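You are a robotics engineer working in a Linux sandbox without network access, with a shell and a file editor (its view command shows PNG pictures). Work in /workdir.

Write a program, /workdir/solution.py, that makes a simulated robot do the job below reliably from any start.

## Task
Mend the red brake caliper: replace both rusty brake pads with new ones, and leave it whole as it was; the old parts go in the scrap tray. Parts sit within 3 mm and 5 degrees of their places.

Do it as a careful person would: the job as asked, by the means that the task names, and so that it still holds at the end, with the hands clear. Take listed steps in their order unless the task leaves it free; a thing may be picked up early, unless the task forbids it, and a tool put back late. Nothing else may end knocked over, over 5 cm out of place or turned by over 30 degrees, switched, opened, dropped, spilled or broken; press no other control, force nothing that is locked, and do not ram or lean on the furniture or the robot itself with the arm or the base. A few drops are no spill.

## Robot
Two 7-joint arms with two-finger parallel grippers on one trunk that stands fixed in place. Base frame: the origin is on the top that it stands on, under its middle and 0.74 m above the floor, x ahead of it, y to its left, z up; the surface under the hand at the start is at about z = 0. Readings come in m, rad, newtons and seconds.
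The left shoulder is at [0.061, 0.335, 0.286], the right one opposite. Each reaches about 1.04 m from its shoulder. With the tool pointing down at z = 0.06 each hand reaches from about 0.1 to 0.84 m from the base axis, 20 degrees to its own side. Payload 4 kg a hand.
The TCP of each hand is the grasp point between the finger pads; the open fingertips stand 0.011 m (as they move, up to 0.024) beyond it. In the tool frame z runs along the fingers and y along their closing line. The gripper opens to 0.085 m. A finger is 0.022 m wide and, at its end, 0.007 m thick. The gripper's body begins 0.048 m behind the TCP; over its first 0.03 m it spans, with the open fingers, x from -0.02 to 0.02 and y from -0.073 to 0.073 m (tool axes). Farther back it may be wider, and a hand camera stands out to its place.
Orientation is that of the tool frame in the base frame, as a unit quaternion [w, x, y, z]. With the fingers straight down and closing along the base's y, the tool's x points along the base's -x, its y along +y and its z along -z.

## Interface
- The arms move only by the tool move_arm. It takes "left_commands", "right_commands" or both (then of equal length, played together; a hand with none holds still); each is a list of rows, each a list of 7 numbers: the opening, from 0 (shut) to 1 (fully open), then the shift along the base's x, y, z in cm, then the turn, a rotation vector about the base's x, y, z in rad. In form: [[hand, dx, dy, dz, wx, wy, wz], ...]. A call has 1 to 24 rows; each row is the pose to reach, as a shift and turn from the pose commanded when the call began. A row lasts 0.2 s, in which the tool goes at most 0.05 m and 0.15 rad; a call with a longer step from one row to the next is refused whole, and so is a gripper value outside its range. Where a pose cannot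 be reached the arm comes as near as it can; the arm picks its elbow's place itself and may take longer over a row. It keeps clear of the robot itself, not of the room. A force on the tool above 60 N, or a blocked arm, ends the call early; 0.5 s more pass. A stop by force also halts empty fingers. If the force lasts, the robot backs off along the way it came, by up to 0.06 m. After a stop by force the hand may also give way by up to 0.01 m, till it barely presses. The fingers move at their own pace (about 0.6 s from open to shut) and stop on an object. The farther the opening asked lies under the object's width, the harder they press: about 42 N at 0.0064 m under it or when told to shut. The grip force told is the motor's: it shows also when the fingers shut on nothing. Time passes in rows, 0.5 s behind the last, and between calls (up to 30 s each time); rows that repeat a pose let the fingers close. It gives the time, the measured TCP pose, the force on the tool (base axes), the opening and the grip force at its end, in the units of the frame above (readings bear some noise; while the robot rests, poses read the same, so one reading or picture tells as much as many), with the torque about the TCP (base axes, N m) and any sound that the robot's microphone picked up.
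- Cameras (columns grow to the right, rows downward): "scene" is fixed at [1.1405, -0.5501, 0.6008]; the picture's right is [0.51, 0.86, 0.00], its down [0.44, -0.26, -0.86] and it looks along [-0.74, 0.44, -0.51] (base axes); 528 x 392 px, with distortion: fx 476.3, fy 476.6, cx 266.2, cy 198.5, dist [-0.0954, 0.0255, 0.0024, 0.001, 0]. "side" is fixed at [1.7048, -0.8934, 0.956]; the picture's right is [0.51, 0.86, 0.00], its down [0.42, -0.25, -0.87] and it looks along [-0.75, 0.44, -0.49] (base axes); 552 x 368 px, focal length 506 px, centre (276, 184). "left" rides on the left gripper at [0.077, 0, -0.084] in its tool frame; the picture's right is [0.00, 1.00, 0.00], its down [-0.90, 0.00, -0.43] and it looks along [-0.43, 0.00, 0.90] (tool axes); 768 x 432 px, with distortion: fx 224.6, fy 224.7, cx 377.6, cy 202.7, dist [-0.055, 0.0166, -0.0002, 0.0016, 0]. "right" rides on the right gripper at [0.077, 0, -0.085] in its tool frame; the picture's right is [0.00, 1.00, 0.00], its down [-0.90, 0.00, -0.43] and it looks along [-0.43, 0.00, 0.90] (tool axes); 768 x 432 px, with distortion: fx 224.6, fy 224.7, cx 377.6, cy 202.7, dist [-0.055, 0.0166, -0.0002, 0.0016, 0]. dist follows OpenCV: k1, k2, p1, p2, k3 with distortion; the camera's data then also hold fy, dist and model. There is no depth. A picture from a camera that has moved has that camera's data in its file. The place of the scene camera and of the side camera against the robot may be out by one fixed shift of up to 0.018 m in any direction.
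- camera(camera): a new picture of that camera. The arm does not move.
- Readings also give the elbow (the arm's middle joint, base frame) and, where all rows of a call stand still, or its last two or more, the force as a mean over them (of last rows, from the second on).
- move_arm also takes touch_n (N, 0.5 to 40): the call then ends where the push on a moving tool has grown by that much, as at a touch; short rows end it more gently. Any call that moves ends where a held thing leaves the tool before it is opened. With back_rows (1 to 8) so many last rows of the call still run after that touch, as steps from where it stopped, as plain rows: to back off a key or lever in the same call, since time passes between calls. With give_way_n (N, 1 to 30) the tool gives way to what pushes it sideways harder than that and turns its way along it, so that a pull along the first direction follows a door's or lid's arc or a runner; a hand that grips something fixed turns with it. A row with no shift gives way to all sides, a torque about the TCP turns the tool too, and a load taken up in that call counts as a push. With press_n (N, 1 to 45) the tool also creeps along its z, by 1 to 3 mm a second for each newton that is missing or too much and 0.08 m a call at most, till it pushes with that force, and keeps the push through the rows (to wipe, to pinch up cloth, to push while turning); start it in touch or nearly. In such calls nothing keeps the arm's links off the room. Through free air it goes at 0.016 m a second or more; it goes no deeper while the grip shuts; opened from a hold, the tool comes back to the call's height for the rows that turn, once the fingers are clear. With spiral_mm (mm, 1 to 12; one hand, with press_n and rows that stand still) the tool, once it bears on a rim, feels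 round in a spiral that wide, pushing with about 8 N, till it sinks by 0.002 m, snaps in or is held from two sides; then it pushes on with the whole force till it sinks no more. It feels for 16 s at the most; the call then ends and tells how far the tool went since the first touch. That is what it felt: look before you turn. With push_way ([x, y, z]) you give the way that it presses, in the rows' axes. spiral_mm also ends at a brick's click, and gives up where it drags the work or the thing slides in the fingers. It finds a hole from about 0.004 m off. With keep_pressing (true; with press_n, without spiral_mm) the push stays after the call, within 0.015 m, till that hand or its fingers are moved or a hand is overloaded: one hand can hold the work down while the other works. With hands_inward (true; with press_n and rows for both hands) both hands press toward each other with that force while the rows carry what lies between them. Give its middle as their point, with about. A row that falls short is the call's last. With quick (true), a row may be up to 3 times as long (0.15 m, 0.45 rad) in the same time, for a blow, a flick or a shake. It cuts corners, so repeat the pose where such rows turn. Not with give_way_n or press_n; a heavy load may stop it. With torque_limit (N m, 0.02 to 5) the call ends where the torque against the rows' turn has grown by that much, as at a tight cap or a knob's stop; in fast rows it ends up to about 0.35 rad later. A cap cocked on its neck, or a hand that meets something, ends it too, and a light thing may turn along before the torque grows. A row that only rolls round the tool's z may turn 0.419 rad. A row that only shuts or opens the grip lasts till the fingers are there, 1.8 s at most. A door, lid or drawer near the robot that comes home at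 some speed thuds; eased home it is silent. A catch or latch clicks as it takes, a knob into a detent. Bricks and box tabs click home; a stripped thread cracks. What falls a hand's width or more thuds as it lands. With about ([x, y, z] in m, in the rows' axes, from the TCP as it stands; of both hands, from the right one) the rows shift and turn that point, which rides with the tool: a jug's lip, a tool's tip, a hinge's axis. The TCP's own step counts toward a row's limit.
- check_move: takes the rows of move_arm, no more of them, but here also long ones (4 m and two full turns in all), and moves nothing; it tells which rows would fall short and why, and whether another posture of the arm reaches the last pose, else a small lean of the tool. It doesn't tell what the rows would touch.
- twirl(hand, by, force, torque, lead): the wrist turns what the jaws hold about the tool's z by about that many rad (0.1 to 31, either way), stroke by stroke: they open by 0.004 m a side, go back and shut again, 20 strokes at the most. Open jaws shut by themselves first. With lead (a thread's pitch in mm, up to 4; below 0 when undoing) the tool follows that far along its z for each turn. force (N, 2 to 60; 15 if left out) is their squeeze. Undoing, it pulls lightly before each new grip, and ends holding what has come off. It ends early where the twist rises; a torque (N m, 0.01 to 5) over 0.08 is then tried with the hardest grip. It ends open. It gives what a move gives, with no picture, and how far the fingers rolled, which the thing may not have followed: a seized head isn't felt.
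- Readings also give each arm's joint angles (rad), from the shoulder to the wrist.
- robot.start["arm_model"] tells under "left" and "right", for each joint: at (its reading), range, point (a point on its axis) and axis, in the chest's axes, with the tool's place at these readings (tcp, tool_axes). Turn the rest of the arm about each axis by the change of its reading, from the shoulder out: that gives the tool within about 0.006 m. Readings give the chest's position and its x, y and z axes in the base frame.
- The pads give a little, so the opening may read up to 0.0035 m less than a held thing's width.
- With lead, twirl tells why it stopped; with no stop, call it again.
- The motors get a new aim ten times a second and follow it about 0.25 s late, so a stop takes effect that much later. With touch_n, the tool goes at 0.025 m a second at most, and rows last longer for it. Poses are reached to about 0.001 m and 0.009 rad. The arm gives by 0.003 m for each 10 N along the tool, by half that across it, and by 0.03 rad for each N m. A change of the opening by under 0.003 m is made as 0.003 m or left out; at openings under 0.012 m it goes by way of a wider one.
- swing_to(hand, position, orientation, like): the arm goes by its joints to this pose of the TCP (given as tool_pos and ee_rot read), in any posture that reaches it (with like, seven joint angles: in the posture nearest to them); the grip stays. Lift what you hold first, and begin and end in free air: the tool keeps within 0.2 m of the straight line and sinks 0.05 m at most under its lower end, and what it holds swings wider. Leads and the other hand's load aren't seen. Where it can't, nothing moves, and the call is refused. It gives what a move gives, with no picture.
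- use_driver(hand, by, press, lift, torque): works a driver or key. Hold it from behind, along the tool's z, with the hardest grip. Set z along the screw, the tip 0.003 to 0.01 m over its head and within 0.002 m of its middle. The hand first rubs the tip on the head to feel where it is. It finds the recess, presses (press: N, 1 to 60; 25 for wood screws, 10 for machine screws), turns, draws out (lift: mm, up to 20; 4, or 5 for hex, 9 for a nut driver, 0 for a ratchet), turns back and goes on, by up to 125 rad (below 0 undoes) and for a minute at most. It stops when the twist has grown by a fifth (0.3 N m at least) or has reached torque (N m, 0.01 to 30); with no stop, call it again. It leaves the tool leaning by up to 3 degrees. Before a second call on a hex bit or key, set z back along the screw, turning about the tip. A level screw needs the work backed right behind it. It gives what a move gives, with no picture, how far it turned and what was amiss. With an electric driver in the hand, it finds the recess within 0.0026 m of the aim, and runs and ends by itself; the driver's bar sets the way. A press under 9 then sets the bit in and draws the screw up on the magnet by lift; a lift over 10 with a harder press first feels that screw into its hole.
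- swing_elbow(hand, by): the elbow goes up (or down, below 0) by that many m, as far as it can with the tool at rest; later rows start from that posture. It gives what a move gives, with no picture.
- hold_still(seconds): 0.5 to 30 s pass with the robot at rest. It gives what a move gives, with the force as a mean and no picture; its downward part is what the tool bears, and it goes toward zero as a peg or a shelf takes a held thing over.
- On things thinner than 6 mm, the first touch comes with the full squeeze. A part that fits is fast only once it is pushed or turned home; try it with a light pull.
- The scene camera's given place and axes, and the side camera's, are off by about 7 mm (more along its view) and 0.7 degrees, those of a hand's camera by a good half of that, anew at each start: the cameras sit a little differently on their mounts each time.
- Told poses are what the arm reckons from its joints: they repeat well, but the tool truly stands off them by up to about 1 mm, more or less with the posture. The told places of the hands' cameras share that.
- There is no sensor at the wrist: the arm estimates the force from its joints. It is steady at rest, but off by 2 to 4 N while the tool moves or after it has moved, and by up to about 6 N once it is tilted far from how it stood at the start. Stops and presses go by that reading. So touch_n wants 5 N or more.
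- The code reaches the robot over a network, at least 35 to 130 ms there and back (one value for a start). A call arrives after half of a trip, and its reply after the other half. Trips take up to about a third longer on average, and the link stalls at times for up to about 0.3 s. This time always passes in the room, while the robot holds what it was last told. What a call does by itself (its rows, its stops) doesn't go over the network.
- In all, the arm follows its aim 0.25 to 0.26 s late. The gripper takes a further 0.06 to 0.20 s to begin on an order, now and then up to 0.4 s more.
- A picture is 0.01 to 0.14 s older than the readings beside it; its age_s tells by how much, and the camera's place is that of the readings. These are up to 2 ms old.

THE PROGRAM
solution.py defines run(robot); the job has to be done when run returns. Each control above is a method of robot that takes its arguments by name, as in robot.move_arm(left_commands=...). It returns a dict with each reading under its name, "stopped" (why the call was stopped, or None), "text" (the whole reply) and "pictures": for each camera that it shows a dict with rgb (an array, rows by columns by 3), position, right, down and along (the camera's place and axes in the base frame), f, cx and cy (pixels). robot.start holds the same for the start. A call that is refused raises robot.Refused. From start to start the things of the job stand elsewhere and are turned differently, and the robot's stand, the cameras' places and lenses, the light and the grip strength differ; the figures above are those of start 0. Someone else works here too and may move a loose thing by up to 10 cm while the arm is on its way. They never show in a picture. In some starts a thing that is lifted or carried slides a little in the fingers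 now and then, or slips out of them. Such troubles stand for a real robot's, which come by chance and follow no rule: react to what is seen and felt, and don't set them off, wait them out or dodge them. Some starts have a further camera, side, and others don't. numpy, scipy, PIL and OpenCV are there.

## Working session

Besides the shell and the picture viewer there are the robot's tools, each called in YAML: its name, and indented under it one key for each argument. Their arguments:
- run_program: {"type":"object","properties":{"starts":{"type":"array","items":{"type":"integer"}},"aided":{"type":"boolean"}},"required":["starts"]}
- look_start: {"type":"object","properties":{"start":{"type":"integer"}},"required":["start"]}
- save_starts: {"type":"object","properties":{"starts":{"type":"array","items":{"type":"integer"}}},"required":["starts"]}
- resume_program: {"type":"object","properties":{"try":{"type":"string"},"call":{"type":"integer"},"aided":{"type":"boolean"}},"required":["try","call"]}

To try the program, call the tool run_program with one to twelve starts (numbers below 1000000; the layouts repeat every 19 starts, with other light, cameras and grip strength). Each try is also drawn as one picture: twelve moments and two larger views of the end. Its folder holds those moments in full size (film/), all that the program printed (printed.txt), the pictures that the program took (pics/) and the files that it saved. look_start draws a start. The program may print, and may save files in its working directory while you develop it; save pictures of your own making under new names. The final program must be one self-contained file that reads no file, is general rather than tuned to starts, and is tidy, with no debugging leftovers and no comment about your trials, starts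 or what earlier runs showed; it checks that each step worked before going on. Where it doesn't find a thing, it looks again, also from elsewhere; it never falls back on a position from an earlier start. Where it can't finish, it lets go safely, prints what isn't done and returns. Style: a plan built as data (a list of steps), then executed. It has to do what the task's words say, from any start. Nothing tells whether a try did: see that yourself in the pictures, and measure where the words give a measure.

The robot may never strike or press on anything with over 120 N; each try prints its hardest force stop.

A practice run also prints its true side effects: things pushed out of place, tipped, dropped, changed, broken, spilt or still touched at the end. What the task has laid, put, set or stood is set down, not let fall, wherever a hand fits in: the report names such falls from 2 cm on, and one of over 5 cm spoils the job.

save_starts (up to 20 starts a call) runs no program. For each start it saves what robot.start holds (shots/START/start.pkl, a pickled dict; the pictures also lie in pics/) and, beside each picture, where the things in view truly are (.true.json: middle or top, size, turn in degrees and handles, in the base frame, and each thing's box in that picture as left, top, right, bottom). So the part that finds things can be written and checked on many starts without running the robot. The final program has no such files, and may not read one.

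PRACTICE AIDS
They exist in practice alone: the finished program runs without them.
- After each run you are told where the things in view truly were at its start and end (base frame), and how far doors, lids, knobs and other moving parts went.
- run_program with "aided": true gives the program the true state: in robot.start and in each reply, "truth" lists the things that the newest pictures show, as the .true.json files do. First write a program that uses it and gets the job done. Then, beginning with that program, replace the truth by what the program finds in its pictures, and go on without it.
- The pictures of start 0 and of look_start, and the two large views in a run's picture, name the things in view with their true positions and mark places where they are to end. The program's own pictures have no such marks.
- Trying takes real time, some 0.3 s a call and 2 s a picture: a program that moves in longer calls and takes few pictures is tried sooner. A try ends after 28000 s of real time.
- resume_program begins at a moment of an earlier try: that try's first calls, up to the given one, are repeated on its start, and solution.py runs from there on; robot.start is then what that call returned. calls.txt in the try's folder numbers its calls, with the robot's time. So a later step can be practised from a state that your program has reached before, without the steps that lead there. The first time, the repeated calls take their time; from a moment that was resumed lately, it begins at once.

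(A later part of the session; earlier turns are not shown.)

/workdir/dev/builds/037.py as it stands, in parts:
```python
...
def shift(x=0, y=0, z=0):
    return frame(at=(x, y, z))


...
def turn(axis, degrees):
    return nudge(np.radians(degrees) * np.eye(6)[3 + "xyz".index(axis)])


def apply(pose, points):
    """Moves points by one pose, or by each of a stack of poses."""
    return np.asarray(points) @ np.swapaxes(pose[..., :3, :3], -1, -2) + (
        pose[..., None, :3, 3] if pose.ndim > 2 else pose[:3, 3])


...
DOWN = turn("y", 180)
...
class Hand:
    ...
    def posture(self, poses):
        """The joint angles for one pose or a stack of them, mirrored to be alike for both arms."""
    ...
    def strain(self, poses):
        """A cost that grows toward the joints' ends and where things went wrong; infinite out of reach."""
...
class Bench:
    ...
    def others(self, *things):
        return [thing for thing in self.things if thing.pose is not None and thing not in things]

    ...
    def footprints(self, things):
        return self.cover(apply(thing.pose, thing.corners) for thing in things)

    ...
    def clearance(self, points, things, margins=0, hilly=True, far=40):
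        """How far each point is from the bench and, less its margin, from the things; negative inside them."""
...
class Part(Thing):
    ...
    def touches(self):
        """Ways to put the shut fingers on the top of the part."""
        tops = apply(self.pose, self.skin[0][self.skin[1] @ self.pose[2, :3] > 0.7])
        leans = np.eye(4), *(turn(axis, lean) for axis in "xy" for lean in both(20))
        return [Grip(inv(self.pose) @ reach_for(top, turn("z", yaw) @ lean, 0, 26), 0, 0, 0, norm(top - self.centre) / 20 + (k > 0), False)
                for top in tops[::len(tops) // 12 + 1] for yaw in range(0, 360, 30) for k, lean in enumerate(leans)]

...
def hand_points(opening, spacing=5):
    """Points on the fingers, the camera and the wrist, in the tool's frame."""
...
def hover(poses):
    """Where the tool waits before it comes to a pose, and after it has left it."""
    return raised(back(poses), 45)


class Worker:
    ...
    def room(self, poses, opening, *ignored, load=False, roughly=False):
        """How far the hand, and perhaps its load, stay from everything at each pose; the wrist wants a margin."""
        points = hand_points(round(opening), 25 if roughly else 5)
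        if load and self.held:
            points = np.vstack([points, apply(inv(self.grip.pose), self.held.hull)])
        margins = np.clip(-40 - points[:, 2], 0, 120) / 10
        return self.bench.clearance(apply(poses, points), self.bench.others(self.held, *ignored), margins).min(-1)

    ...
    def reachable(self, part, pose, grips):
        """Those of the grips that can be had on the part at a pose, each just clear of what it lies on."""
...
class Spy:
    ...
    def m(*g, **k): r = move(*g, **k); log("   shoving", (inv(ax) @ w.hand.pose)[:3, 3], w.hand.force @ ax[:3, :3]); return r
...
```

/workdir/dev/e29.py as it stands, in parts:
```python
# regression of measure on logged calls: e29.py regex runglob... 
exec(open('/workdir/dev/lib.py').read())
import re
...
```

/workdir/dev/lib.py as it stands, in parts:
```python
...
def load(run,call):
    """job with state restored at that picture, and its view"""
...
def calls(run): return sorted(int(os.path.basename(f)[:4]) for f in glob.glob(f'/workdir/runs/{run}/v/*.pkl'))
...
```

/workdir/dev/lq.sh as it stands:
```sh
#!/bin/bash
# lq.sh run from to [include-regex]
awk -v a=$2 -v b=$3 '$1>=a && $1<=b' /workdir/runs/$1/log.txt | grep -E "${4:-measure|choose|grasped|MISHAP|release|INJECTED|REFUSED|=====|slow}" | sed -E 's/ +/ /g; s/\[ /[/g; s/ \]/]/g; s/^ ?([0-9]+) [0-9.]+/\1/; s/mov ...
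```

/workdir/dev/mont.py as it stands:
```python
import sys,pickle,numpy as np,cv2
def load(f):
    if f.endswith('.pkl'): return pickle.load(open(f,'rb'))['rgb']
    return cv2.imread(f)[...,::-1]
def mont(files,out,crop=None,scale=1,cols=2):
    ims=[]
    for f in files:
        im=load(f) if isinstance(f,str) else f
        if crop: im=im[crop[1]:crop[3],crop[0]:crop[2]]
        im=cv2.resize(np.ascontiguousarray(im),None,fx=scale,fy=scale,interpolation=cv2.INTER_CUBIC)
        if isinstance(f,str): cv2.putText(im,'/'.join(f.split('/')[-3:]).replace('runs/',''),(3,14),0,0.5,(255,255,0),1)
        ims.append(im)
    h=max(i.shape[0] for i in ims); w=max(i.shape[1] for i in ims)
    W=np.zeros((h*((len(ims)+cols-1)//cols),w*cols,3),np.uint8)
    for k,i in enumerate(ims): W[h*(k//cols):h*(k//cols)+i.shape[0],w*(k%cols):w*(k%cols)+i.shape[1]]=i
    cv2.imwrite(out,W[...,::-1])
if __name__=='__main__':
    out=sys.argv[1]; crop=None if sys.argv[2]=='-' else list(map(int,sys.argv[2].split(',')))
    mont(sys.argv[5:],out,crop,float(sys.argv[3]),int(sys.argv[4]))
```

```bash
cd /workdir && cat dev/lib.py; python3 - <<'E'
from PIL import Image
ims=[Image.open(f'/workdir/runs/037_start{s}/film.png').crop((0,600,1280,1000)) for s in (199,198,189,195)]
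o=Image.new('RGB',(1280,1600))
for k,i in enumerate(ims): o.paste(i,(0,400*k))
o.save('/tmp/m.png')
E
```

```text
import pickle,glob,json,time,sys,os
for _f in sorted(glob.glob('/workdir/src/*.py')): exec(compile(open(_f).read(),_f,'exec'))
np.set_printoptions(precision=2,suppress=True,linewidth=170)
exec(open('/workdir/dev/mont.py').read().split('if __name__')[0])
class H_: pass
def V(f,lens=None,wood=None):
    p=pickle.load(open(f,'rb')); h=H_(); h.pose=frame(p['tR'],1e3*np.array(p['tp'])); h.width=p['width']*1e3
    v=View(p,h); v.truth=p['truth']['things'] if isinstance(p['truth'],dict) else p['truth']; v.tool=h.pose; v.name=f
    if lens is not None: v.pose=v.pose@lens
    v.white=v.wood() if wood is None else wood; v.tones=v.tones-v.white
    return v
def true_caliper(s):
    s%=19
    return shift(530,135)@turn('z',180) if s in (6,8,9,12,16,18) else shift(165,-70)@turn('z',-90) if s in (1,15) else shift(470,-135)
def seated(C,new=False):
    P=lambda:pad_shape('blue',15) if new else pad_shape('rust',8)
    return [Thing('pad',P(),C@shift(-26,0,40)),Thing('pad',P(),C@shift(26,0,40)@turn('z',180)),Thing('spring',spring_shape(),C@shift(z=84)),
      Thing('pin',pin_shape(),C@shift(2,-27.5,96)),Thing('pin',pin_shape(),C@shift(2,27.5,96)),Thing('clip',clip_shape(),C@shift(-41,0,106))]
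def draw(v,things,others=(),crop=None,scale=2,around=None,half=60):
    if around is not None:
        u=np.clip(v.project(around)[0],half,v.size-half).astype(int); crop=(u[0]-half,u[1]-half,u[0]+half,u[1]+half)
    crop=crop or (0,0,*v.size)
    im=cv2.resize(np.clip(v.rgb[crop[1]:crop[3],crop[0]:crop[2]],0,255).astype(np.uint8),None,fx=scale,fy=scale,interpolation=cv2.INTER_CUBIC)
    for t in things:
        for u in v.outline(t,[o for o in [*things,*others] if o is not t])[1]: cv2.circle(im,tuple(np.round(((u-crop[:2]+0.5)*scale-0.5)*4).astype(int).tolist()),2,(0,255,0),-1,shift=2)
    return im
def err(A,B): return gap(B,A)*[1,1,1,57.3,57.3,57.3]

class FakeRobot:
    Refused=Exception
    def __init__(s,start): s.start=start
_NAMES = {'clip': 'pin clip', 'spring': 'cross spring', 'pin': 'pad pin', 'old pad': 'rusty brake pad', 'new pad': 'new brake pad', 'scrap tray': 'scrap tray'}
_jobs={}
def load(run,call):
    """job with state restored at that picture, and its view"""
    p=pickle.load(open(f'/workdir/runs/{run}/v/{call:04d}.pkl','rb')); d=p['state']
    if p['rgb'].ndim==1: p['rgb']=cv2.imdecode(p['rgb'],1)
    if run not in _jobs:
        if len(_jobs)>2: _jobs.clear()
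        _jobs[run]=Job(FakeRobot(pickle.load(open([f for f in (f'/workdir/runs/{run}/start.pkl','/workdir/runs/028_start141/start.pkl') if os.path.exists(f)][0],'rb'))))
    job=_jobs[run]
    for t in job.bench.things: t.pose,t.seat=d['poses'].get(t.name,(t.pose,None))
    b=job.bench; b.wood=np.unpackbits(d['maps'][0]).reshape(b.free.shape)>0; b.bare=b.widen(b.wood,[t for t in (job.caliper,job.rack,job.tray) if t.pose is not None]); b.learn([])
    hand=[h for h in job.hands if h.side==d['side']][0]; w=job.worker=Worker(hand,b)
    w.lens,w.wood,hand.aim,hand.opening,w.held,w.grip=d['lens'],d['wood'],d['aim'],d['opening'],job.parts.get(d['held']),d['grip'] and Grip(*d['grip'])
    hand.pose,hand.width,hand.angles=d['pose'],d['width'],d['angles']; hand.text=''
    hand.picture=lambda:p
    v=w.picture(); v.truth=p['truth']; v.call=call
    return job,v
def calls(run): return sorted(int(os.path.basename(f)[:4]) for f in glob.glob(f'/workdir/runs/{run}/v/*.pkl'))
def true(v,part):
    name=[x for k,x in _NAMES.items() if part.name.endswith(k)][0]
    ts=[t for t in v.truth if t['name']==name]
    return min(ts,key=lambda t:norm(1e3*np.array(t['centre'])-part.centre)) if ts else None
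```

View /tmp/m.png

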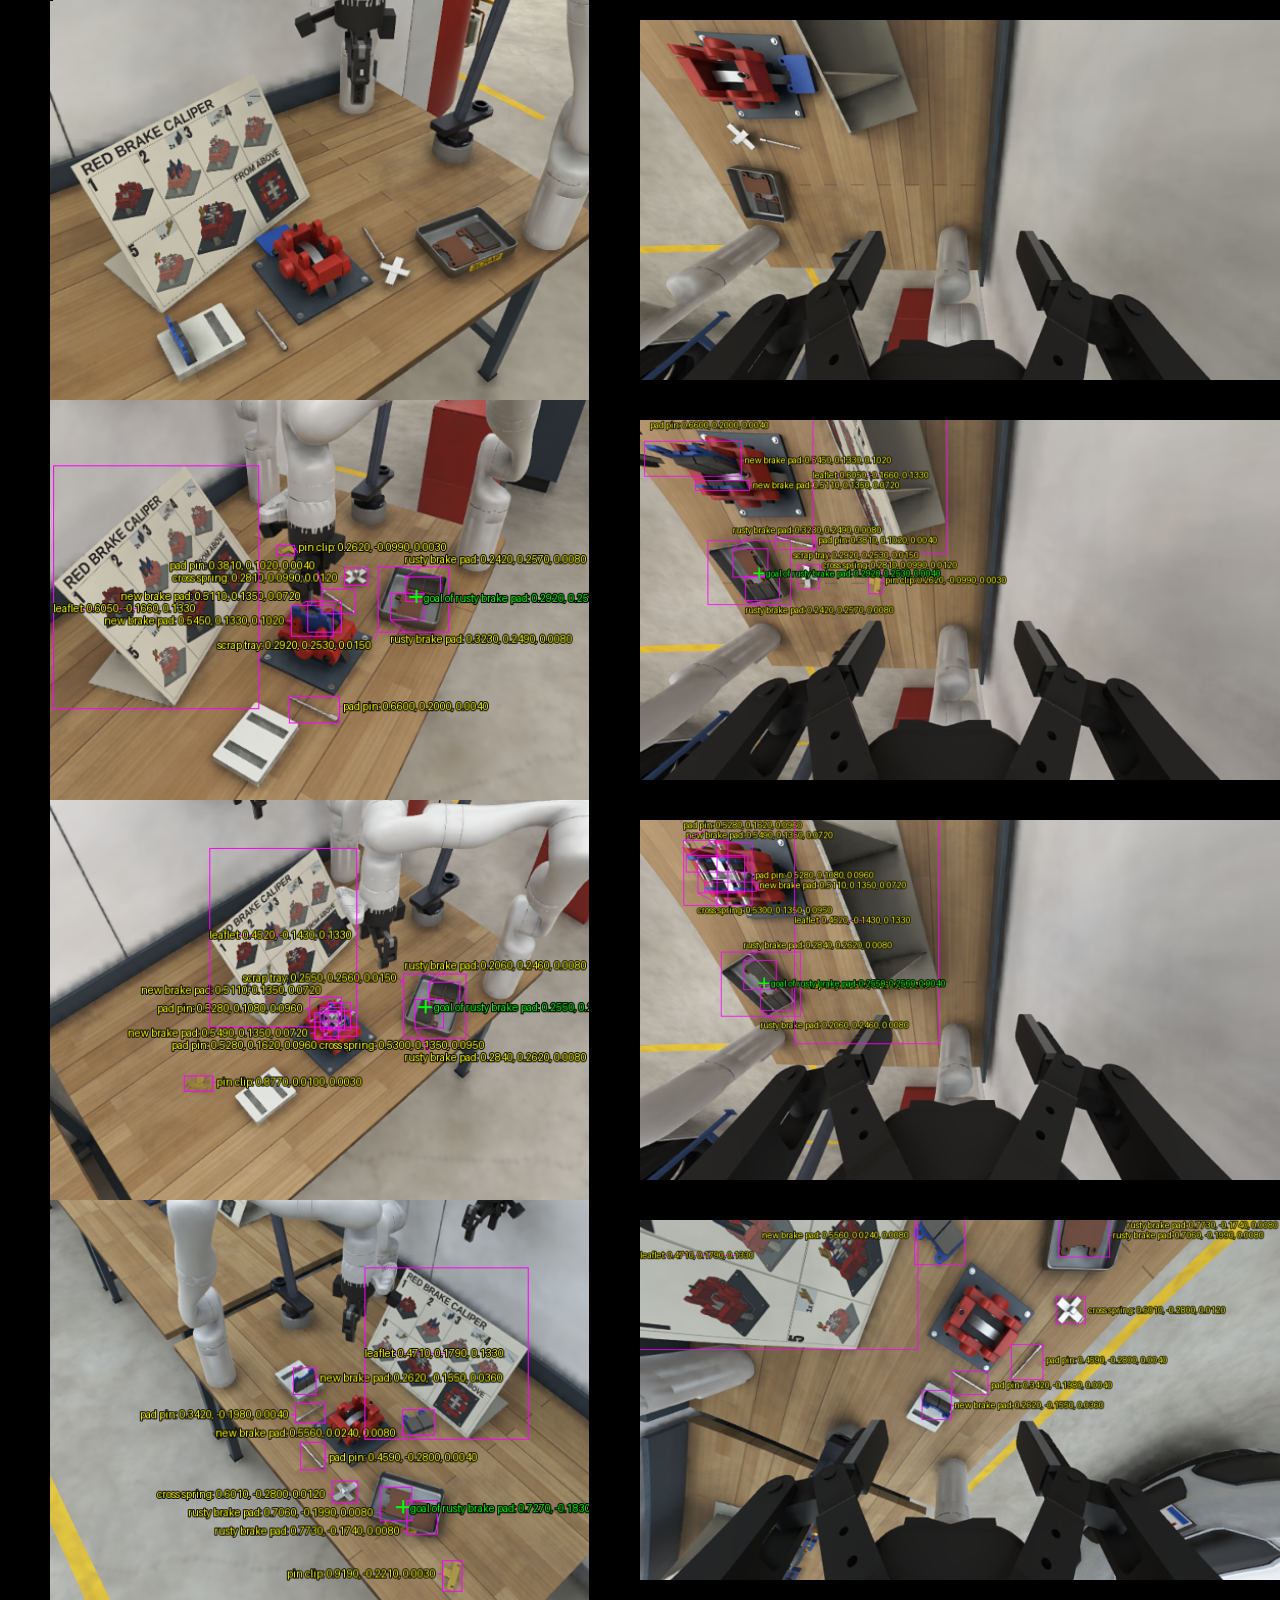

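```bash
cd /workdir && cat > dev/e32.py <<'E'
exec(open('/workdir/dev/lib.py').read())
ims=[]
for run in sys.argv[1:]:
    run,_,c=run.partition(':')
    job,v=load(run,int(c) if c else calls(run)[-1]); b=job.bench
    im=np.repeat((255-b.hills*200/290)[...,None],3,-1).astype(np.uint8); im[b.free]=(230,200,150); im[b.wood]=(200,150,90)
    im[b.footprints(b.others(b.body))]=(200,50,50); im[b.footprints([p for p in job.parts.values() if p.pose is not None])]=(50,50,255)
    for h in job.hands: im[norm(b.grid[...,:2]-h.shoulder[:2],axis=-1)<30]=(0,160,0)
    im=im[180:440,70:370][::-1,::-1]
    ims.append(cv2.resize(im,None,fx=1.4,fy=1.4,interpolation=cv2.INTER_NEAREST))
while len(ims)%3: ims.append(ims[0]*0)
cv2.imwrite('/tmp/m.png',np.vstack([np.hstack(ims[k:k+3]) for k in range(0,len(ims),3)])[...,::-1])
E
python3 dev/e32.py 037_start199 037_start198 037_start189 037_start195 037_start191 037_start186
W=150 dev/lq.sh 037_start198 1 2000 'measure|MISHAP|INJECTED|=====|felt|release' | grep -B12 -m1 'no way'; echo;  W=150 dev/lq.sh 037_start189 1 2000 'measure|MISHAP|INJECTED|=====|felt|release' | grep -B6 -m1 'no way'; echo; W=150 dev/lq.sh 037_start195 1 2000 'measure|MISHAP|INJECTED|=====|felt|release|!' | tail -12
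```

```text
357 measure new pad True [737 154 36] ypr [179 -0.5 -0.1] err [-0.4 -0.2 0.1] ty 180 tilt 0
381 felt new pad [-0.2 0.3 0.3] 8
382 felt new pad [0. -0.1 0.1] 18
383 release new pad [510 134 72] ypr [-0. -0.3 0.] seat [0. -0.1 0.2] [4.1 0.5 -3.6]
389 measure new pad True [510 134 72] ypr [0. 0. 0.] seat [-0. 0. 0.] err [-0.1 -1.2 0.5] ty 0.0 tilt 0
389 ===== fit the new pad cpu 48 pics 56
394 measure new pad True [801 154 35] ypr [179 0. 0.2] err [-0.5 -0.4 -0.2] ty 180 tilt 0
413 release new pad [560 279 32] ypr [-89 -0.2 -0.3] [1.4 1.6 -1.3]
419 measure new pad True [560 279 32] ypr [-89 0. -0.] err [-0.7 -0.2 0.6] ty -90 tilt 0
441 felt new pad [-0.6 0.5 8.3] 8
442 felt new pad [-0.8 0.7 8.3] 18
442 MISHAP in fit the new pad does not go in
     22 444 MISHAP in drag there is no way to move the new pad

796 felt pin [85 -0.4 -0.1] 7
825 release pin [471 107 94] ypr [-179 -0. 0.3] seat [57 -0.2 -1.2] [1.1 3.5 -3.1]
831 measure pin True [478 107 95] ypr [-179 -0. 0.] seat [50 0. 0.] err [-0. -0.8 -0.1] ty 89 tilt 90
853 measure pin True [528 107 95] ypr [-179 0. 0.] seat [0. -0. 0.] err [0.4 -0.7 -0.1] ty 88 tilt 90
853 ===== snap the clip on cpu 150 pics 130
858 measure clip True [876 10 3.1] ypr [-143 90 0.] err [-0.3 0.2 0.1] ty 37 tilt 90
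858 MISHAP in drag there is no way to move the clip

339 measure new pad True [619 -119 32] ypr [-44 -0. -0.] err [-0.4 -0.8 0.4] ty -45 tilt 0
352 INJECTED DROP new pad [558 -123 176]
354 MISHAP in go the new pad slipped out of the fingers
365 measure new pad False [550 -119 91] ypr [-106 0. -0.] seat [-56 -23 18] err [-5.7 -143 83] ty -17 tilt 90
365 slow measure 12
380 measure new pad False [556 24 -7.1] ypr [73 -69 -89] err [0.1 0.3 -15] ty -17 tilt 90
398 measure new pad False [555 22 -10] ypr [73 -61 -90] err [-0.3 -1.6 -18] ty -17 tilt 90
416 measure new pad False [555 22 -10] ypr [74 -61 -92] err [-0.6 -1.9 -18] ty -17 tilt 90
435 measure new pad False [556 23 -5.1] ypr [72 -70 -89] err [0.7 -0.1 -13] ty -17 tilt 90
439 measure new pad False [552 22 -5.7] ypr [64 -65 -72] err [-4. -1.7 -13] ty -17 tilt 90
455 measure new pad False [554 20 -8.8] ypr [72 -60 -88] err [-1.3 -3.1 -16] ty -17 tilt 90
455 MISHAP in find the new pad was not found
```

View /tmp/m.png

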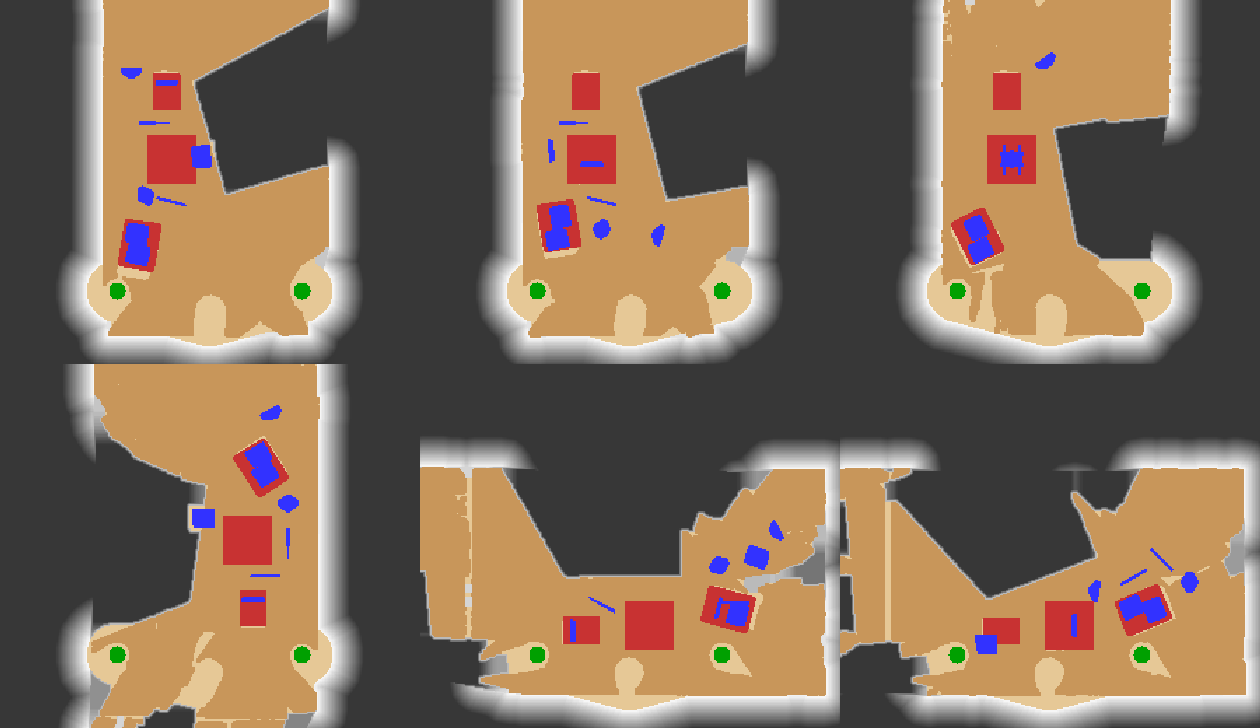

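```bash
cd /workdir && W=190 dev/lq.sh 037_start198 419 470 'measure|choose|grasped|MISHAP|release|INJECTED|REFUSED|felt|!' | uniq | head -16; awk '$1>=436 && $1<=446' runs/037_start198/calls.txt | cut -c1-200; echo; W=190 dev/lq.sh 037_start189 30 140 'measure|choose|grasped|MISHAP|release|INJECTED|REFUSED|=====' | head -20; W=190 dev/lq.sh 037_start189 853 860 'measure|choose|grasped|MISHAP|release|INJECTED|REFUSED|=====' | head; cat dev/mock2.py
```

```text
419 measure new pad True [560 279 32] ypr [-89 0. -0.] err [-0.7 -0.2 0.6] ty -90 tilt 0
419 choose grip [7.5 -0. 57] [0. -0. -10] w 15 cost 0.00 goal [555 134 40] tool z [-0. 0. -10]
430 grasped new pad [560 280 57] w 14
439 ! [548 134 105] [-0.8 0.8 -0.5] touch 8
441 ! [548 134 105] [-0.2 2.1 0.1] touch 8
441 felt new pad [-0.6 0.5 8.3] 8
442 ! [548 134 105] [-1.4 3. -0.8] touch 18
442 felt new pad [-0.8 0.7 8.3] 18
442 MISHAP in fit the new pad does not go in
      7 444 choose: none
444 MISHAP in drag there is no way to move the new pad
      7 446 choose: none
446 MISHAP in drag there is no way to move the new pad
      7 448 choose: none
448 MISHAP in drag there is no way to move the new pad
      7 450 choose: none
436 904.2 s move_arm
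437 905.2 s move_arm
438 906.1 s move_arm
439 910.8 s move_arm
440 911.7 s move_arm
441 913.2 s move_arm
442 915.1 s move_arm
443 918.6 s move_arm
444 919.4 s move_arm
445 950.2 s move_arm
446 951.1 s move_arm

35 grasped clip [561 135 130] w 20
38 INJECTED DROP clip [778 147 190]
40 MISHAP in go the clip slipped out of the fingers
53 measure clip False [808 141 59] ypr [-103 -32 61] err [-68 131 56] ty 37 tilt 90
69 measure clip True [876 10 3.1] ypr [-143 90 0.] err [-0.3 0.1 0.1] ty 37 tilt 90
69 ===== draw the pin cpu 18 pics 19
74 measure pin True [528 162 95] ypr [-179 0. 0.] seat [0. 0. 0.] err [0.3 0.3 -0.1] ty 88 tilt 90
74 choose grip [51 0. 17] [0. 0. -10] w 11 cost 0.25 goal [528 162 96] tool z [-0. -0. -10]
81 grasped pin [477 162 113] w 10
101 release pin [493 163 95] ypr [-180 -0.1 -0.1] seat [35 -0.9 -0.3] [-1.3 0.5 -0.9]
107 measure pin True [502 162 95] ypr [-179 0. 0.] seat [26 0. 0.] err [0.2 0.3 -0.1] ty -93 tilt 90
107 choose grip [47 0. 17] [0. 0. -10] w 11 cost 0.25 goal [502 162 96] tool z [-0. -0. -10]
116 grasped pin [454 162 113] w 10
122 release pin [494 162 95] ypr [179 -0.1 0.2] seat [34 -0.1 -0.2] [0.1 2.6 -0.4]
128 measure pin True [495 162 95] ypr [180 0.3 0.] seat [32 -0. -0.] err [0.3 0.3 -0.1] ty -89 tilt 90
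128 choose grip [23 0. 17] [0. -0. -10] w 6 cost 0.25 goal [495 162 96] tool z [-0. -0. -10]
137 grasped pin [471 162 112] w 5.60
853 measure pin True [528 107 95] ypr [-179 0. 0.] seat [0. -0. 0.] err [0.4 -0.7 -0.1] ty 88 tilt 90
853 ===== snap the clip on cpu 150 pics 130
858 measure clip True [876 10 3.1] ypr [-143 90 0.] err [-0.3 0.2 0.1] ty 37 tilt 90
      2 858 choose: none
858 MISHAP in drag there is no way to move the clip
# run:part:step:calls -> measures the part, then plays the step with ideal physics
exec(open('/workdir/dev/lib.py').read())
np.set_printoptions(precision=1,suppress=True,linewidth=190)
_search=search
def mock(job,steps,verbose=True):
    w=job.worker; hand=w.hand
    S=dict(rows=0,bad=0,w=0,worst=99)
    def play(poses,**k):
        P=np.array(poses); a=hand.posture(P); room=np.minimum(a-hand.limits[:,0],hand.limits[:,1]-a); room[:,3]=np.minimum(room[:,3],a[:,3]-0.1)
        if room.min()<0: print('      UNREACHABLE',P[room.min(1).argmin()][:3,3],a[room.min(1).argmin()])
        m=job.bench.clearance(apply(P,hand_points(round(hand.width))),[job.bench.body]).min()
        if m<-12: print('      mast/hill',m,P[-1][:3,3])
        if w.held and P[:,2,3].max()>S.get('top',(0,))[0]: S['top']=(round(P[:,2,3].max()),w.held.name.replace(' ','_'),*P[P[:,2,3].argmax()][:2,3].round())
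        S['rows']+=len(poses); hand.aim=hand.pose=poses[-1]; hand.angles=a[-1]; hand.width=max(hand.opening,S['w']); hand.heard='snap'; return True
    hand.play=play; hand.swing=lambda g:play([g]); hand.opening=85
    g0=w.grasp
    def grasp(part,grip): S['w']=grip.width; g0(part,grip)
    w.grasp=grasp; w.picture=lambda:None; globals()['search']=lambda *a:(1,1); hand.is_wound=lambda:False; job.track_tray=lambda v:True
    r0=w.release
    def release(): w.expect(); r0(); S['w']=0
    w.release=release
    def set_down(goal):
        p=w.held; hand.move(goal@w.grip.pose); w.release(); p.pose=p.toppled()[0][0] if 'old' not in p.name else goal@turn('y',np.degrees(np.arcsin(goal[2,2]))*-np.sign(goal[2,0]))
        p.pose=raised(p.pose,-apply(p.pose,p.corners)[:,2].min()+3*('old' in p.name))
    w.set_down=set_down
    f0=w.feel
    def feel(*g,**k):
        r=f0(*g,**k); p=w.held
        if p is not None and p.seat is not None and p.is_at(p.seat,16,5) and p.pose[2,3]<p.seat[2,3]-1: hand.move(raised(hand.aim,p.seat[2,3]-p.pose[2,3])); w.expect()
        return r
    w.feel=feel
    def shove(ax,d): hand.move(ax@shift(-d)@inv(ax)@hand.aim)
    w.shove=shove
    def find(p,sides):
        n=len(w.look(p.centre,170,2,p))
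        if n<2: print('      views',n)
        if isinstance(p,Pin): p.unroll()
        if p.is_seated(): p.pose=p.seat
    job.find=find
    def take(part,grip):
        if not w.held: w.grasp(part,grip); w.lift()
    job.take=take; c0=w.pair
    def choose(part,*a,**k):
        t=time.time(); r=c0(part,*a,**k)
        if sys._getframe(1).f_code.co_name not in ('choose','put_aside') or len(a)==3 and sys._getframe(1).f_code.co_name=='put_aside': return r
        if not r: print('   none %.0fs'%(time.time()-t))
        elif verbose:
            A=(w.held.pose if w.held else part.pose)@r[0].pose; B=r[1]@r[0].pose
            print('   grip',r[0].pose[:3,3],'w',r[0].width,'c %.1f'%r[0].cost,'z',A[:3,2],'goal',r[1][:3,3],'z',B[:3,2],'strain %.1f'%hand.strain(B),'%.1fs'%(time.time()-t))
        return r
    w.pair=choose; t0=time.time()
    for step in steps:
        print(step.words)
        try: job.perform(step)
        except GiveUp as e: print('GIVE UP',step.words,e); break
    print('cpu %.0f'%(time.time()-t0),*S.get('top',()))
_rec=Job.recover
def recover(j):
    print('   MISHAP',sys.exc_info()[1]); j.n=getattr(j,'n',0)+1
    if j.n>2: raise GiveUp('mock')
    _rec(j)
Job.recover=recover
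for a in sys.argv[1:]:
    if ':' not in a:
        d=pickle.load(open(f'/workdir/runs/{a}/step0.pkl','rb')); _jobs.clear(); job,v=load(a,[c for c in calls(a) if c>d['calls']][1]); print('##',a,int(a.split('start')[1])%19); mock(job,PLAN); continue
    run,name,ks,cs=a.split(':')[:4]; run=run if '_' in run else '028_start'+run; cs=[int(c) for c in cs.split(',')]; _jobs.clear(); search=_search
    vs=[load(run,x)[1] for x in cs]; job=load(run,cs[0])[0]; p=job.parts[name]; job.worker.held=None
    ok=job.measure(p,vs); t=true(vs[0],p); print('##',a,ok,p.centre,'err',t and p.centre-1e3*np.array(t['centre']),'ypr',Rotation.from_matrix(p.pose[:3,:3]).as_euler('ZYX',True))
    mock(job,[PLAN[int(k)] for k in ks.split(',')])
```

```bash
cd /workdir && cat > /tmp/t.py <<'E'
exec(open('/workdir/dev/lib.py').read())
run='037_start189'; c=[x for x in calls(run) if x>858][0]
job,v=load(run,c); w=job.worker; h=w.hand; p=job.parts['clip']; print(p.centre,h.links,h.shoulder)
for name,g in (('touch',p.touches()),('grips',p.grips)):
    T=p.pose@np.array([x.pose for x in g]); print(name,len(g),np.isfinite(h.strain(T)).sum(),np.isfinite(h.strain(hover(T))).sum(),len(list(w.reachable(p,p.pose,g))), h.posture(T)[:,3].max())
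for lean in (0,10,20,30,40,50):
    r=[x for x in range(600,1100,5) if np.isfinite(h.strain(hover(shift(*h.shoulder[:2])@shift(x,0,25)@turn('y',-lean)@turn('z',180)@DOWN)))]
    print(lean,max(r))
E
python3 /tmp/t.py; cat src/b_models.py | sed -n 1,182p
```

```text
[876.73  10.21   3.08] [420.97 314.47 309.5 ] [ 60.  329.9 285.8]
touch 720 0 0 0 0.0
grips 100 14 14 0 1.2352434409442048
0 720
10 775
20 835
30 890
40 940
50 985


# --------------------------------------------------------------------------------------- shapes

class Solid:
    """A convex piece of one colour. Only a crisp one is modelled well enough to fit its outline."""

    def __init__(self, colour, *points, crisp=True):
        hull = ConvexHull(np.vstack(points))
        self.colour, self.crisp, self.area = colour, crisp, hull.area
        self.points = hull.points[hull.vertices]
        self.planes = np.unique(hull.equations.round(4), axis=0)
        self.facets, self.normals = hull.points[hull.simplices], hull.equations[:, :3]

    def moved(self, pose):
        return Solid(self.colour, apply(pose, self.points), crisp=self.crisp)


def box(x, y, z):
    return np.array(list(itertools.product(x, y, z)), float)


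def prism(axis, ends, outline):
    return np.vstack([np.insert(np.array(outline, float), axis, end, 1) for end in ends])


def ring(centre, radius, count=16):
    angles = np.arange(count) * 2 * np.pi / count
    return np.c_[np.cos(angles), np.sin(angles)] * radius + centre


def lathe(axis, centre, *profile):
    return np.vstack([prism(axis, [height], ring(centre, radius)) for height, radius in profile])


def rounded(first, second, radius):
    """The outline of a rectangle with round corners."""
    inner = [(min(side) + radius, max(side) - radius) for side in (first, second)]
    return np.vstack([ring(corner, radius) for corner in itertools.product(*inner)])


def both(half):
    return -half, half


SIDES = (-1, 1)
PIN_Y, PIN_Z = 27.5, 96
PIN_SLOPE = 1.73


def caliper_shape():
    arc = np.linspace(0.25, np.pi - 0.25, 16)
    flank = [(s * y, z) for s in SIDES for y, z in ((59, 69.6), (63.5, 64), (63.5, 41), (59, 34.6))]
    solids = [Solid("slate", box(both(85.9), both(85.9), (0, 6))),
              Solid("dark", box(both(26), both(45), (6, 40)), crisp=False),
              Solid("steel", prism(0, both(10), np.c_[82 * np.cos(arc), 82 * np.sin(arc) - 13]), crisp=False),
              Solid("dark", lathe(2, (0, 49), (78, 5), (97, 4)), crisp=False)]
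    for s in SIDES:
        solids += [Solid("red", prism(0, both(26.3), rounded((s * 38.9, s * 62.7), (45, 78.2), 1.5))),
                   Solid("red", prism(0, (s * 26.7, s * 46.3), flank)),
                   Solid("red", lathe(0, (0, 50.6), (s * 40, 19.4), (s * 58.6, 19.4), (s * 61.6, 16.4)))]
        for t in SIDES:
            solids += [Solid("red", prism(0, (s * 26.4, s * 38.9), [*ring((t * PIN_Y, PIN_Z), 8.2), (t * 16, 69), (t * 38, 69)])),
                       Solid("steel", lathe(2, (s * 73, t * 73), (6, 6), (10, 4)), crisp=False),
                       Solid("dark", lathe(0, (t * 49, 55), (s * 44, 6), (s * 51, 6)), crisp=False)]
    return solids


def pad_shape(colour, thickness):
    """The origin is the middle of the back's lower edge; x runs to the lining and z to the ears."""
    solids = [Solid(colour, prism(0, (0, 5), rounded(both(38), (0, 48), 3))),
              Solid("dark", box((5, thickness), both(35.5), (1, 43)))]
    for s in SIDES:
        solids += [Solid(colour, box((0, 5), (s * 8.2, s * 35.5), (45, 51))),
                   Solid(colour, prism(0, (0, 5), rounded((s * 19, s * 35.5), (45, 65), 3)))]
    return solids


def pin_shape():
    """The origin is the middle and x runs to the head. The flanks mirror the bench, so only a core shows."""
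    solids = []
    for radius, profile in (3, ((-52, 1.5), (-47.5, 3), (38, 3))), (5.5, ((37.5, 5.5), (51.5, 5.5))):
        whole = lathe(0, (0, 0), *profile)
        solids += [Solid("steel", whole * (1, 0.7, 0.45) + (0, 0, 0.5 * radius)),
                   Solid("mirror", whole * (1, 0.1, 0.5) - (0, 0, 0.5 * radius), crisp=False)]
    return solids


def clip_shape():
    """The origin is the middle; the bar runs along y, with its slots downward and the tab on top."""
    solids = [Solid("gold", box(both(3), both(10), (-1, 17))),
              Solid("gold", box(both(1.15), both(36), (-8.5, -1))),
              Solid("gold", box(both(1.15), both(24.6), (-17, -8)))]
    return solids + [Solid("gold", box(both(1.15), (s * 30.4, s * 36), (-17, -8))) for s in SIDES]


def spring_shape():
    """The origin lies under the knob, level with the feet; the short arm runs along x."""
    solids = [Solid("steel", box(both(28.5), both(7), (4.5, 6.5))),
              Solid("steel", box(both(8), both(34), (6.5, 8.5))),
              Solid("steel", box(both(7), both(7), (6, 22.5)))]
    for s in SIDES:
        solids += [Solid("steel", box(both(8), (s * 33.5, s * 35.5), (7, 14))),
                   Solid("steel", box(both(8), (s * 33.5, s * 35.5), (0, 7)), crisp=False)]
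    return solids


def rack_shape():
    return [Solid("pale", prism(2, (0, 17.5), rounded(both(62.5), both(46.5), 3))),
            *(Solid("slot", box((s * 21, s * 43), both(42), (17, 17.6)), crisp=False) for s in SIDES)]


RACK_SLOTS = shift(-39.5, 0, 4), shift(24.5, 0, 4)


def body_shape(shoulders):
    """The robot's mast and the columns of its arms."""
    return [Solid("body", lathe(2, (0, 0), (0, 55), (110, 55)), crisp=False),
            Solid("body", lathe(2, (0, 0), (100, 25)), lathe(2, (-100, 0), (800, 25)), crisp=False),
            *(Solid("body", lathe(2, (x, y), (0, 95), (z + 60, 95)), crisp=False) for x, y, z in shoulders)]


def tray_shape():
    """The outside of the walls mirrors the bench, so the rim is the edge to go by."""
    outer = rounded(both(85), both(65), 10)
    solids = [Solid("pale", prism(2, (0, 3), outer * 0.97), crisp=False)]
    for axis, half in enumerate((85, 65)):
        for s in SIDES:
            wall = outer[s * outer[:, axis] > half - 4]
            solids += [Solid("steel", prism(2, (29, 30), wall)), Solid("wood", prism(2, (0, 29), wall), crisp=False),
                       Solid("steel", prism(2, (0, 29), wall * 0.98), crisp=False)]
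    return solids


def fingertip(opening):
    """How far the fingertips stand beyond the tool's centre point."""
    return np.interp(opening, [20, 40, 60, 71, 85], [24.3, 22.6, 19.3, 16.5, 11])


def hand_shape(opening):
    tip, solids = fingertip(opening), [Solid("hand", box(both(38), both(40), (-80, -55)), crisp=False)]
    for s in SIDES:
        y = s * opening / 2
        solids += [Solid("hand", box(both(11), (y, y + s * 7), (tip - 38, tip)), crisp=False),
                   Solid("hand", box(both(12), (y + s * 5, y + s * 12), [tip - 8]),
                         box(both(20), (y + s * 2, y + s * 32), [tip - 40]),
                         box(both(20), (s * 10, s * 73), (-60, -48)), crisp=False)]
    return solids


def surface(solids, spacing):
    """Points spread over the outside of the solids, their normals and colours, and the area of each."""
    random, points, normals, colours = np.random.default_rng(0), [], [], []
    for solid in solids:
        a, b, c = np.moveaxis(solid.facets, 1, 0)
        areas = np.cumsum(norm(np.cross(b - a, c - a), axis=1) / 2)
        facet = np.searchsorted(areas, np.arange(spacing ** 2 / 2, areas[-1], spacing ** 2))
        spots = np.einsum("ij,ijk->ik", random.dirichlet([1, 1, 1], len(facet)), solid.facets[facet])
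        above = spots + 0.3 * solid.normals[facet]
        bare = np.all([(above @ other.planes[:, :3].T + other.planes[:, 3]).max(1) > 0 for other in solids], 0)
        points.append(spots[bare])
        normals.append(solid.normals[facet][bare])
        colours += [solid.colour] * bare.sum()
    return np.float32(np.vstack(points)), np.float32(np.vstack(normals)), np.array(colours), spacing ** 2


class Thing:
    """A rigid thing and where it is believed to be; the pose is None while that is unknown."""

    def __init__(self, name, solids, pose=None):
        self.name, self.solids, self.pose = name, solids, pose
        self.corners = np.vstack([solid.points for solid in solids])
        self.middle = (self.corners.min(0) + self.corners.max(0)) / 2
        self.radius = norm(self.corners - self.middle, axis=1).max()

    @cached_property
    def skin(self):
        return surface(self.solids, np.sqrt(sum(solid.area for solid in self.solids) / 700))

    @property
    def centre(self):
        return apply(self.pose, self.middle)
```

```bash
cd /workdir && grep -n -m1 'would meet' runs/037_start186/log.txt | cut -c1-80; W=215 dev/lq.sh 037_start186 1 2000 'measure|MISHAP|INJECTED|REFUSED|!' | grep -A26 -B3 -m1 'would meet'; sed -n '/^def run/,$p' dev/hooks.py | tail -12
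```

```text
280: 464  990.9       ! move_arm [155.6 275.4 139.4] [ 1.  -0.9  1.3]  right han
444 measure new pad True [144 203 36] ypr [-89 0.9 0.] err [-0.4 1.3 0.2] ty -90 tilt 0
458 INJECTED DROP new pad [148 202 91]
460 MISHAP in take the new pad slipped out of the fingers
464 ! [155 275 139] [1. -0.9 1.3] right hand out of reach, approached as far as the arm can: row 9 (row 9: the arm would meet the other arm; short by 0.017 m and 0.07 rad)
467 ! [148 268 154] [2.1 0. 3.1] right hand out of reach, approached as far as the arm can: row 9 (row 9: the arm would meet the robot's body; short by 0.01 m and 0.035 rad)
468 ! [148 268 153] [2. -0.1 3.2] right hand out of reach, approached as far as the arm can: row 2 (row 2: the arm would meet the robot's body; short by 0.018 m and 0.07 rad)
469 ! [148 268 153] [2.2 -0.1 3.1] right hand out of reach, approached as far as the arm can: row 2 (row 2: the arm would meet the robot's body; short by 0.018 m and 0.07 rad)
471 ! [148 269 153] [2.3 -0.6 2.8] right hand out of reach, approached as far as the arm can: row 2 (row 2: the arm would meet the robot's body; short by 0.01 m and 0.087 rad)
472 ! [148 269 153] [2.4 -0.6 2.9] right hand out of reach, approached as far as the arm can: row 2 (row 2: the arm would meet the robot's body; short by 0.011 m and 0.087 rad)
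473 ! [148 269 153] [2.2 -0.7 2.8] right hand out of reach, approached as far as the arm can: row 2 (row 2: the arm would meet the robot's body; short by 0.011 m and 0.087 rad)
474 measure new pad False [144 202 48] ypr [-89 -0.8 -0.5] err [-1.8 0.3 12] ty -90 tilt 0
475 ! [148 269 153] [2.3 -0.6 2.9] right hand out of reach, approached as far as the arm can: row 2 (row 2: the arm would meet the robot's body; short by 0.01 m and 0.122 rad)
476 ! [148 269 153] [2.4 -0.8 3.1] right hand out of reach, approached as far as the arm can: row 2 (row 2: the arm would meet the robot's body; short by 0.01 m and 0.122 rad)
477 ! [148 269 153] [2.3 -0.7 2.9] right hand out of reach, approached as far as the arm can: row 2 (row 2: the arm would meet the robot's body; short by 0.01 m and 0.122 rad)
479 ! [148 269 153] [2.3 -0.7 3.] right hand out of reach, approached as far as the arm can: row 2 (row 2: the arm would meet the robot's body; short by 0.02 m and 0.07 rad)
480 ! [148 269 153] [2.4 -0.5 3.] right hand out of reach, approached as far as the arm can: row 2 (row 2: the arm would meet the robot's body; short by 0.02 m and 0.07 rad)
481 ! [148 269 153] [2.4 -0.7 2.9] right hand out of reach, approached as far as the arm can: row 2 (row 2: the arm would meet the robot's body; short by 0.02 m and 0.07 rad)
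483 ! [148 269 153] [2.2 -0.6 3.] right hand out of reach, approached as far as the arm can: row 2 (row 2: the arm would meet the robot's body; short by 0.016 m and 0.087 rad)
484 ! [148 269 153] [2.3 -0.7 3.] right hand out of reach, approached as far as the arm can: row 2 (row 2: the arm would meet the robot's body; short by 0.016 m and 0.087 rad)
485 ! [148 269 153] [2.1 -0.6 3.] right hand out of reach, approached as far as the arm can: row 2 (row 2: the arm would meet the robot's body; short by 0.016 m and 0.087 rad)
      2 487 ! [148 269 153] [2.3 -0.6 3.1] right hand out of reach, approached as far as the arm can: row 2 (row 2: the arm would meet the robot's body; short by 0.018 m and 0.105 rad)
489 ! [148 269 153] [2.4 -0.7 3.] right hand out of reach, approached as far as the arm can: row 2 (row 2: the arm would meet the robot's body; short by 0.018 m and 0.105 rad)
491 ! [148 269 153] [2.3 -0.6 3.] right hand out of reach, approached as far as the arm can: row 2 (row 2: the arm would meet the robot's body; short by 0.025 m and 0.07 rad)
492 ! [148 269 153] [2.3 -0.6 3.1] right hand out of reach, approached as far as the arm can: row 2 (row 2: the arm would meet the robot's body; short by 0.025 m and 0.07 rad)
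493 ! [148 269 153] [2.2 -0.7 3.] right hand out of reach, approached as far as the arm can: row 2 (row 2: the arm would meet the robot's body; short by 0.025 m and 0.07 rad)
495 ! [148 269 153] [2.3 -0.7 3.] right hand out of reach, approached as far as the arm can: row 2 (row 2: the arm would meet the robot's body; short by 0.027 m and 0.07 rad)
496 ! [148 269 153] [2.4 -0.6 3.] right hand out of reach, approached as far as the arm can: row 2 (row 2: the arm would meet the robot's body; short by 0.027 m and 0.07 rad)
497 ! [148 269 153] [2.3 -0.6 3.1] right hand out of reach, approached as far as the arm can: row 2 (row 2: the arm would meet the robot's body; short by 0.027 m and 0.07 rad)
499 ! [148 269 153] [2.3 -0.7 3.1] right hand out of reach, approached as far as the arm can: row 2 (row 2: the arm would meet the robot's body; short by 0.026 m and 0.087 rad)
500 ! [148 269 153] [2.4 -0.7 2.9] right hand out of reach, approached as far as the arm can: row 2 (row 2: the arm would meet the robot's body; short by 0.026 m and 0.087 rad)
    if RESUME[0]:
        d = pickle.load(open(f"/workdir/{RESUME[0]}/step{RESUME[1]}.pkl", 'rb')); start = pickle.load(open(f"/workdir/{RESUME[0]}/start.pkl", 'rb'))
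        if len(RESUME) > 2 and RESUME[2]: d = pickle.load(open(f"/workdir/{RESUME[0]}/v/{RESUME[2]:04d}.pkl", 'rb'))['state']
        _S['calls'] = d['calls']; Job.survey = lambda job: restore(job, d); done = PLAN[:RESUME[1]]
        _perform = Job.perform; Job.perform = lambda job, step: None if step in done and not _S.get('on') else (_S.update(on=1), _perform(job, step))
    pickle.dump({k: v for k, v in start.items()}, open('start.pkl', 'wb'))
    _S['rng'] = np.random.default_rng(int(start['pictures']['scene']['rgb'].astype(int).sum()) + SEED)
    if UNTIL is not None: PLAN = PLAN[:UNTIL]
    try: _run(Spy(robot, start))
    except Exception: log(traceback.format_exc()); print(traceback.format_exc()[-900:])
    pickle.dump(_LINES, open('lines.pkl', 'wb'))
    log("end cpu", time.process_time(), 'pics', _S['pics'])
```

```bash
cd /workdir && cat > /tmp/t.py <<'E'
exec(open('/workdir/dev/lib.py').read())
run='037_start186'
for c in [x for x in calls(run) if 438<x<476]:
    job,v=load(run,c); w=job.worker; h=w.hand
    print(c,h.pose[:3,3],h.pose[:3,2],'\n   real',h.angles,'\n   model',h.posture(h.pose),'room',w.room(h.pose,85), 'body',job.bench.clearance(apply(h.pose,hand_points(85)),[job.bench.body],hilly=False,far=200).min())
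print(h.limits)
E
python3 /tmp/t.py; ls runs/037_start186/film; grep -n "swing" runs/037_start186/calls.txt | head; grep -c REFUSED runs/037_start186/log.txt; grep -m3 REFUSED runs/037_start186/log.txt; awk '$1==470' runs/037_start186/calls.txt
```

```text
439 [164.  -92.2 140.5] [-0.    0.01 -1.  ] 
   real [ 0.7   0.2   0.51  2.32 -0.15  0.65  0.02] 
   model [ 1.15  0.16  0.    2.33  0.01  0.64 -0.16] room 24.529091753475228 body 60.01062625672796
442 [154.9 198.3 103.4] [-0.19  0.11 -0.98] 
   real [1.23 0.71 0.07 1.54 0.23 0.85 1.66] 
   model [1.27 0.71 0.   1.54 0.28 0.86 1.62] room 16.8986162278825 body 26.3986162278825
444 [147.9 193.4 103.8] [-0.05  0.21 -0.98] 
   real [ 1.48  0.63 -0.2   1.73  0.38  0.63  2.35] 
   model [1.35 0.62 0.   1.73 0.17 0.6  2.53] room 19.014947784401812 body 28.514947784401812
448 [153.  202.5 129.6] [-0.21  0.01 -0.98] 
   real [ 0.8   0.98  1.02  1.35 -0.63  1.2  -1.35] 
   model [ 1.28  0.74  0.    1.38  0.23  1.08 -1.97] room 2.6706036360512044 body 2.6706036360512044
466 [133.8 157.3 100.1] [ 0.17  0.63 -0.76] 
   real [ 1.87  0.6  -0.51  2.37 -0.27 -0.5   0.52] 
   model [ 1.5   0.56  0.    2.36  0.26 -0.5  -0.08] room 22.136221435307235 body 37.925591005006076
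470 [148.1 268.1 153.7] [ 0.13  0.78 -0.62] 
   real [ 1.67  0.61 -0.32  2.15 -0.23 -0.52  0.74] 
   model [ 1.44  0.6   0.    2.14  0.06 -0.5   0.37] room -39.11693288114188 body -39.11693288114188
474 [148.8 269.1 153.8] [ 0.13  0.78 -0.62] 
   real [ 1.67  0.61 -0.32  2.14 -0.23 -0.51  0.74] 
   model [ 1.44  0.6   0.    2.13  0.06 -0.5   0.37] room -39.5595128811419 body -39.5595128811419
[[-3.05  3.05]
 [-2.2   2.2 ]
 [-3.05  3.05]
 [ 0.03  2.53]
 [-3.05  3.05]
 [-2.04  2.04]
 [-3.05  3.05]]
00_0s.png
01_39s.png
02_87s.png
03_152s.png
04_220s.png
05_309s.png
06_425s.png
07_587s.png
08_772s.png
09_957s.png
10_1125s.png
11_1279s.png
4:4 11.2 s swing_to
5:5 19.3 s swing_to
391:391 836.0 s swing_to
0
470 999.2 s camera
```

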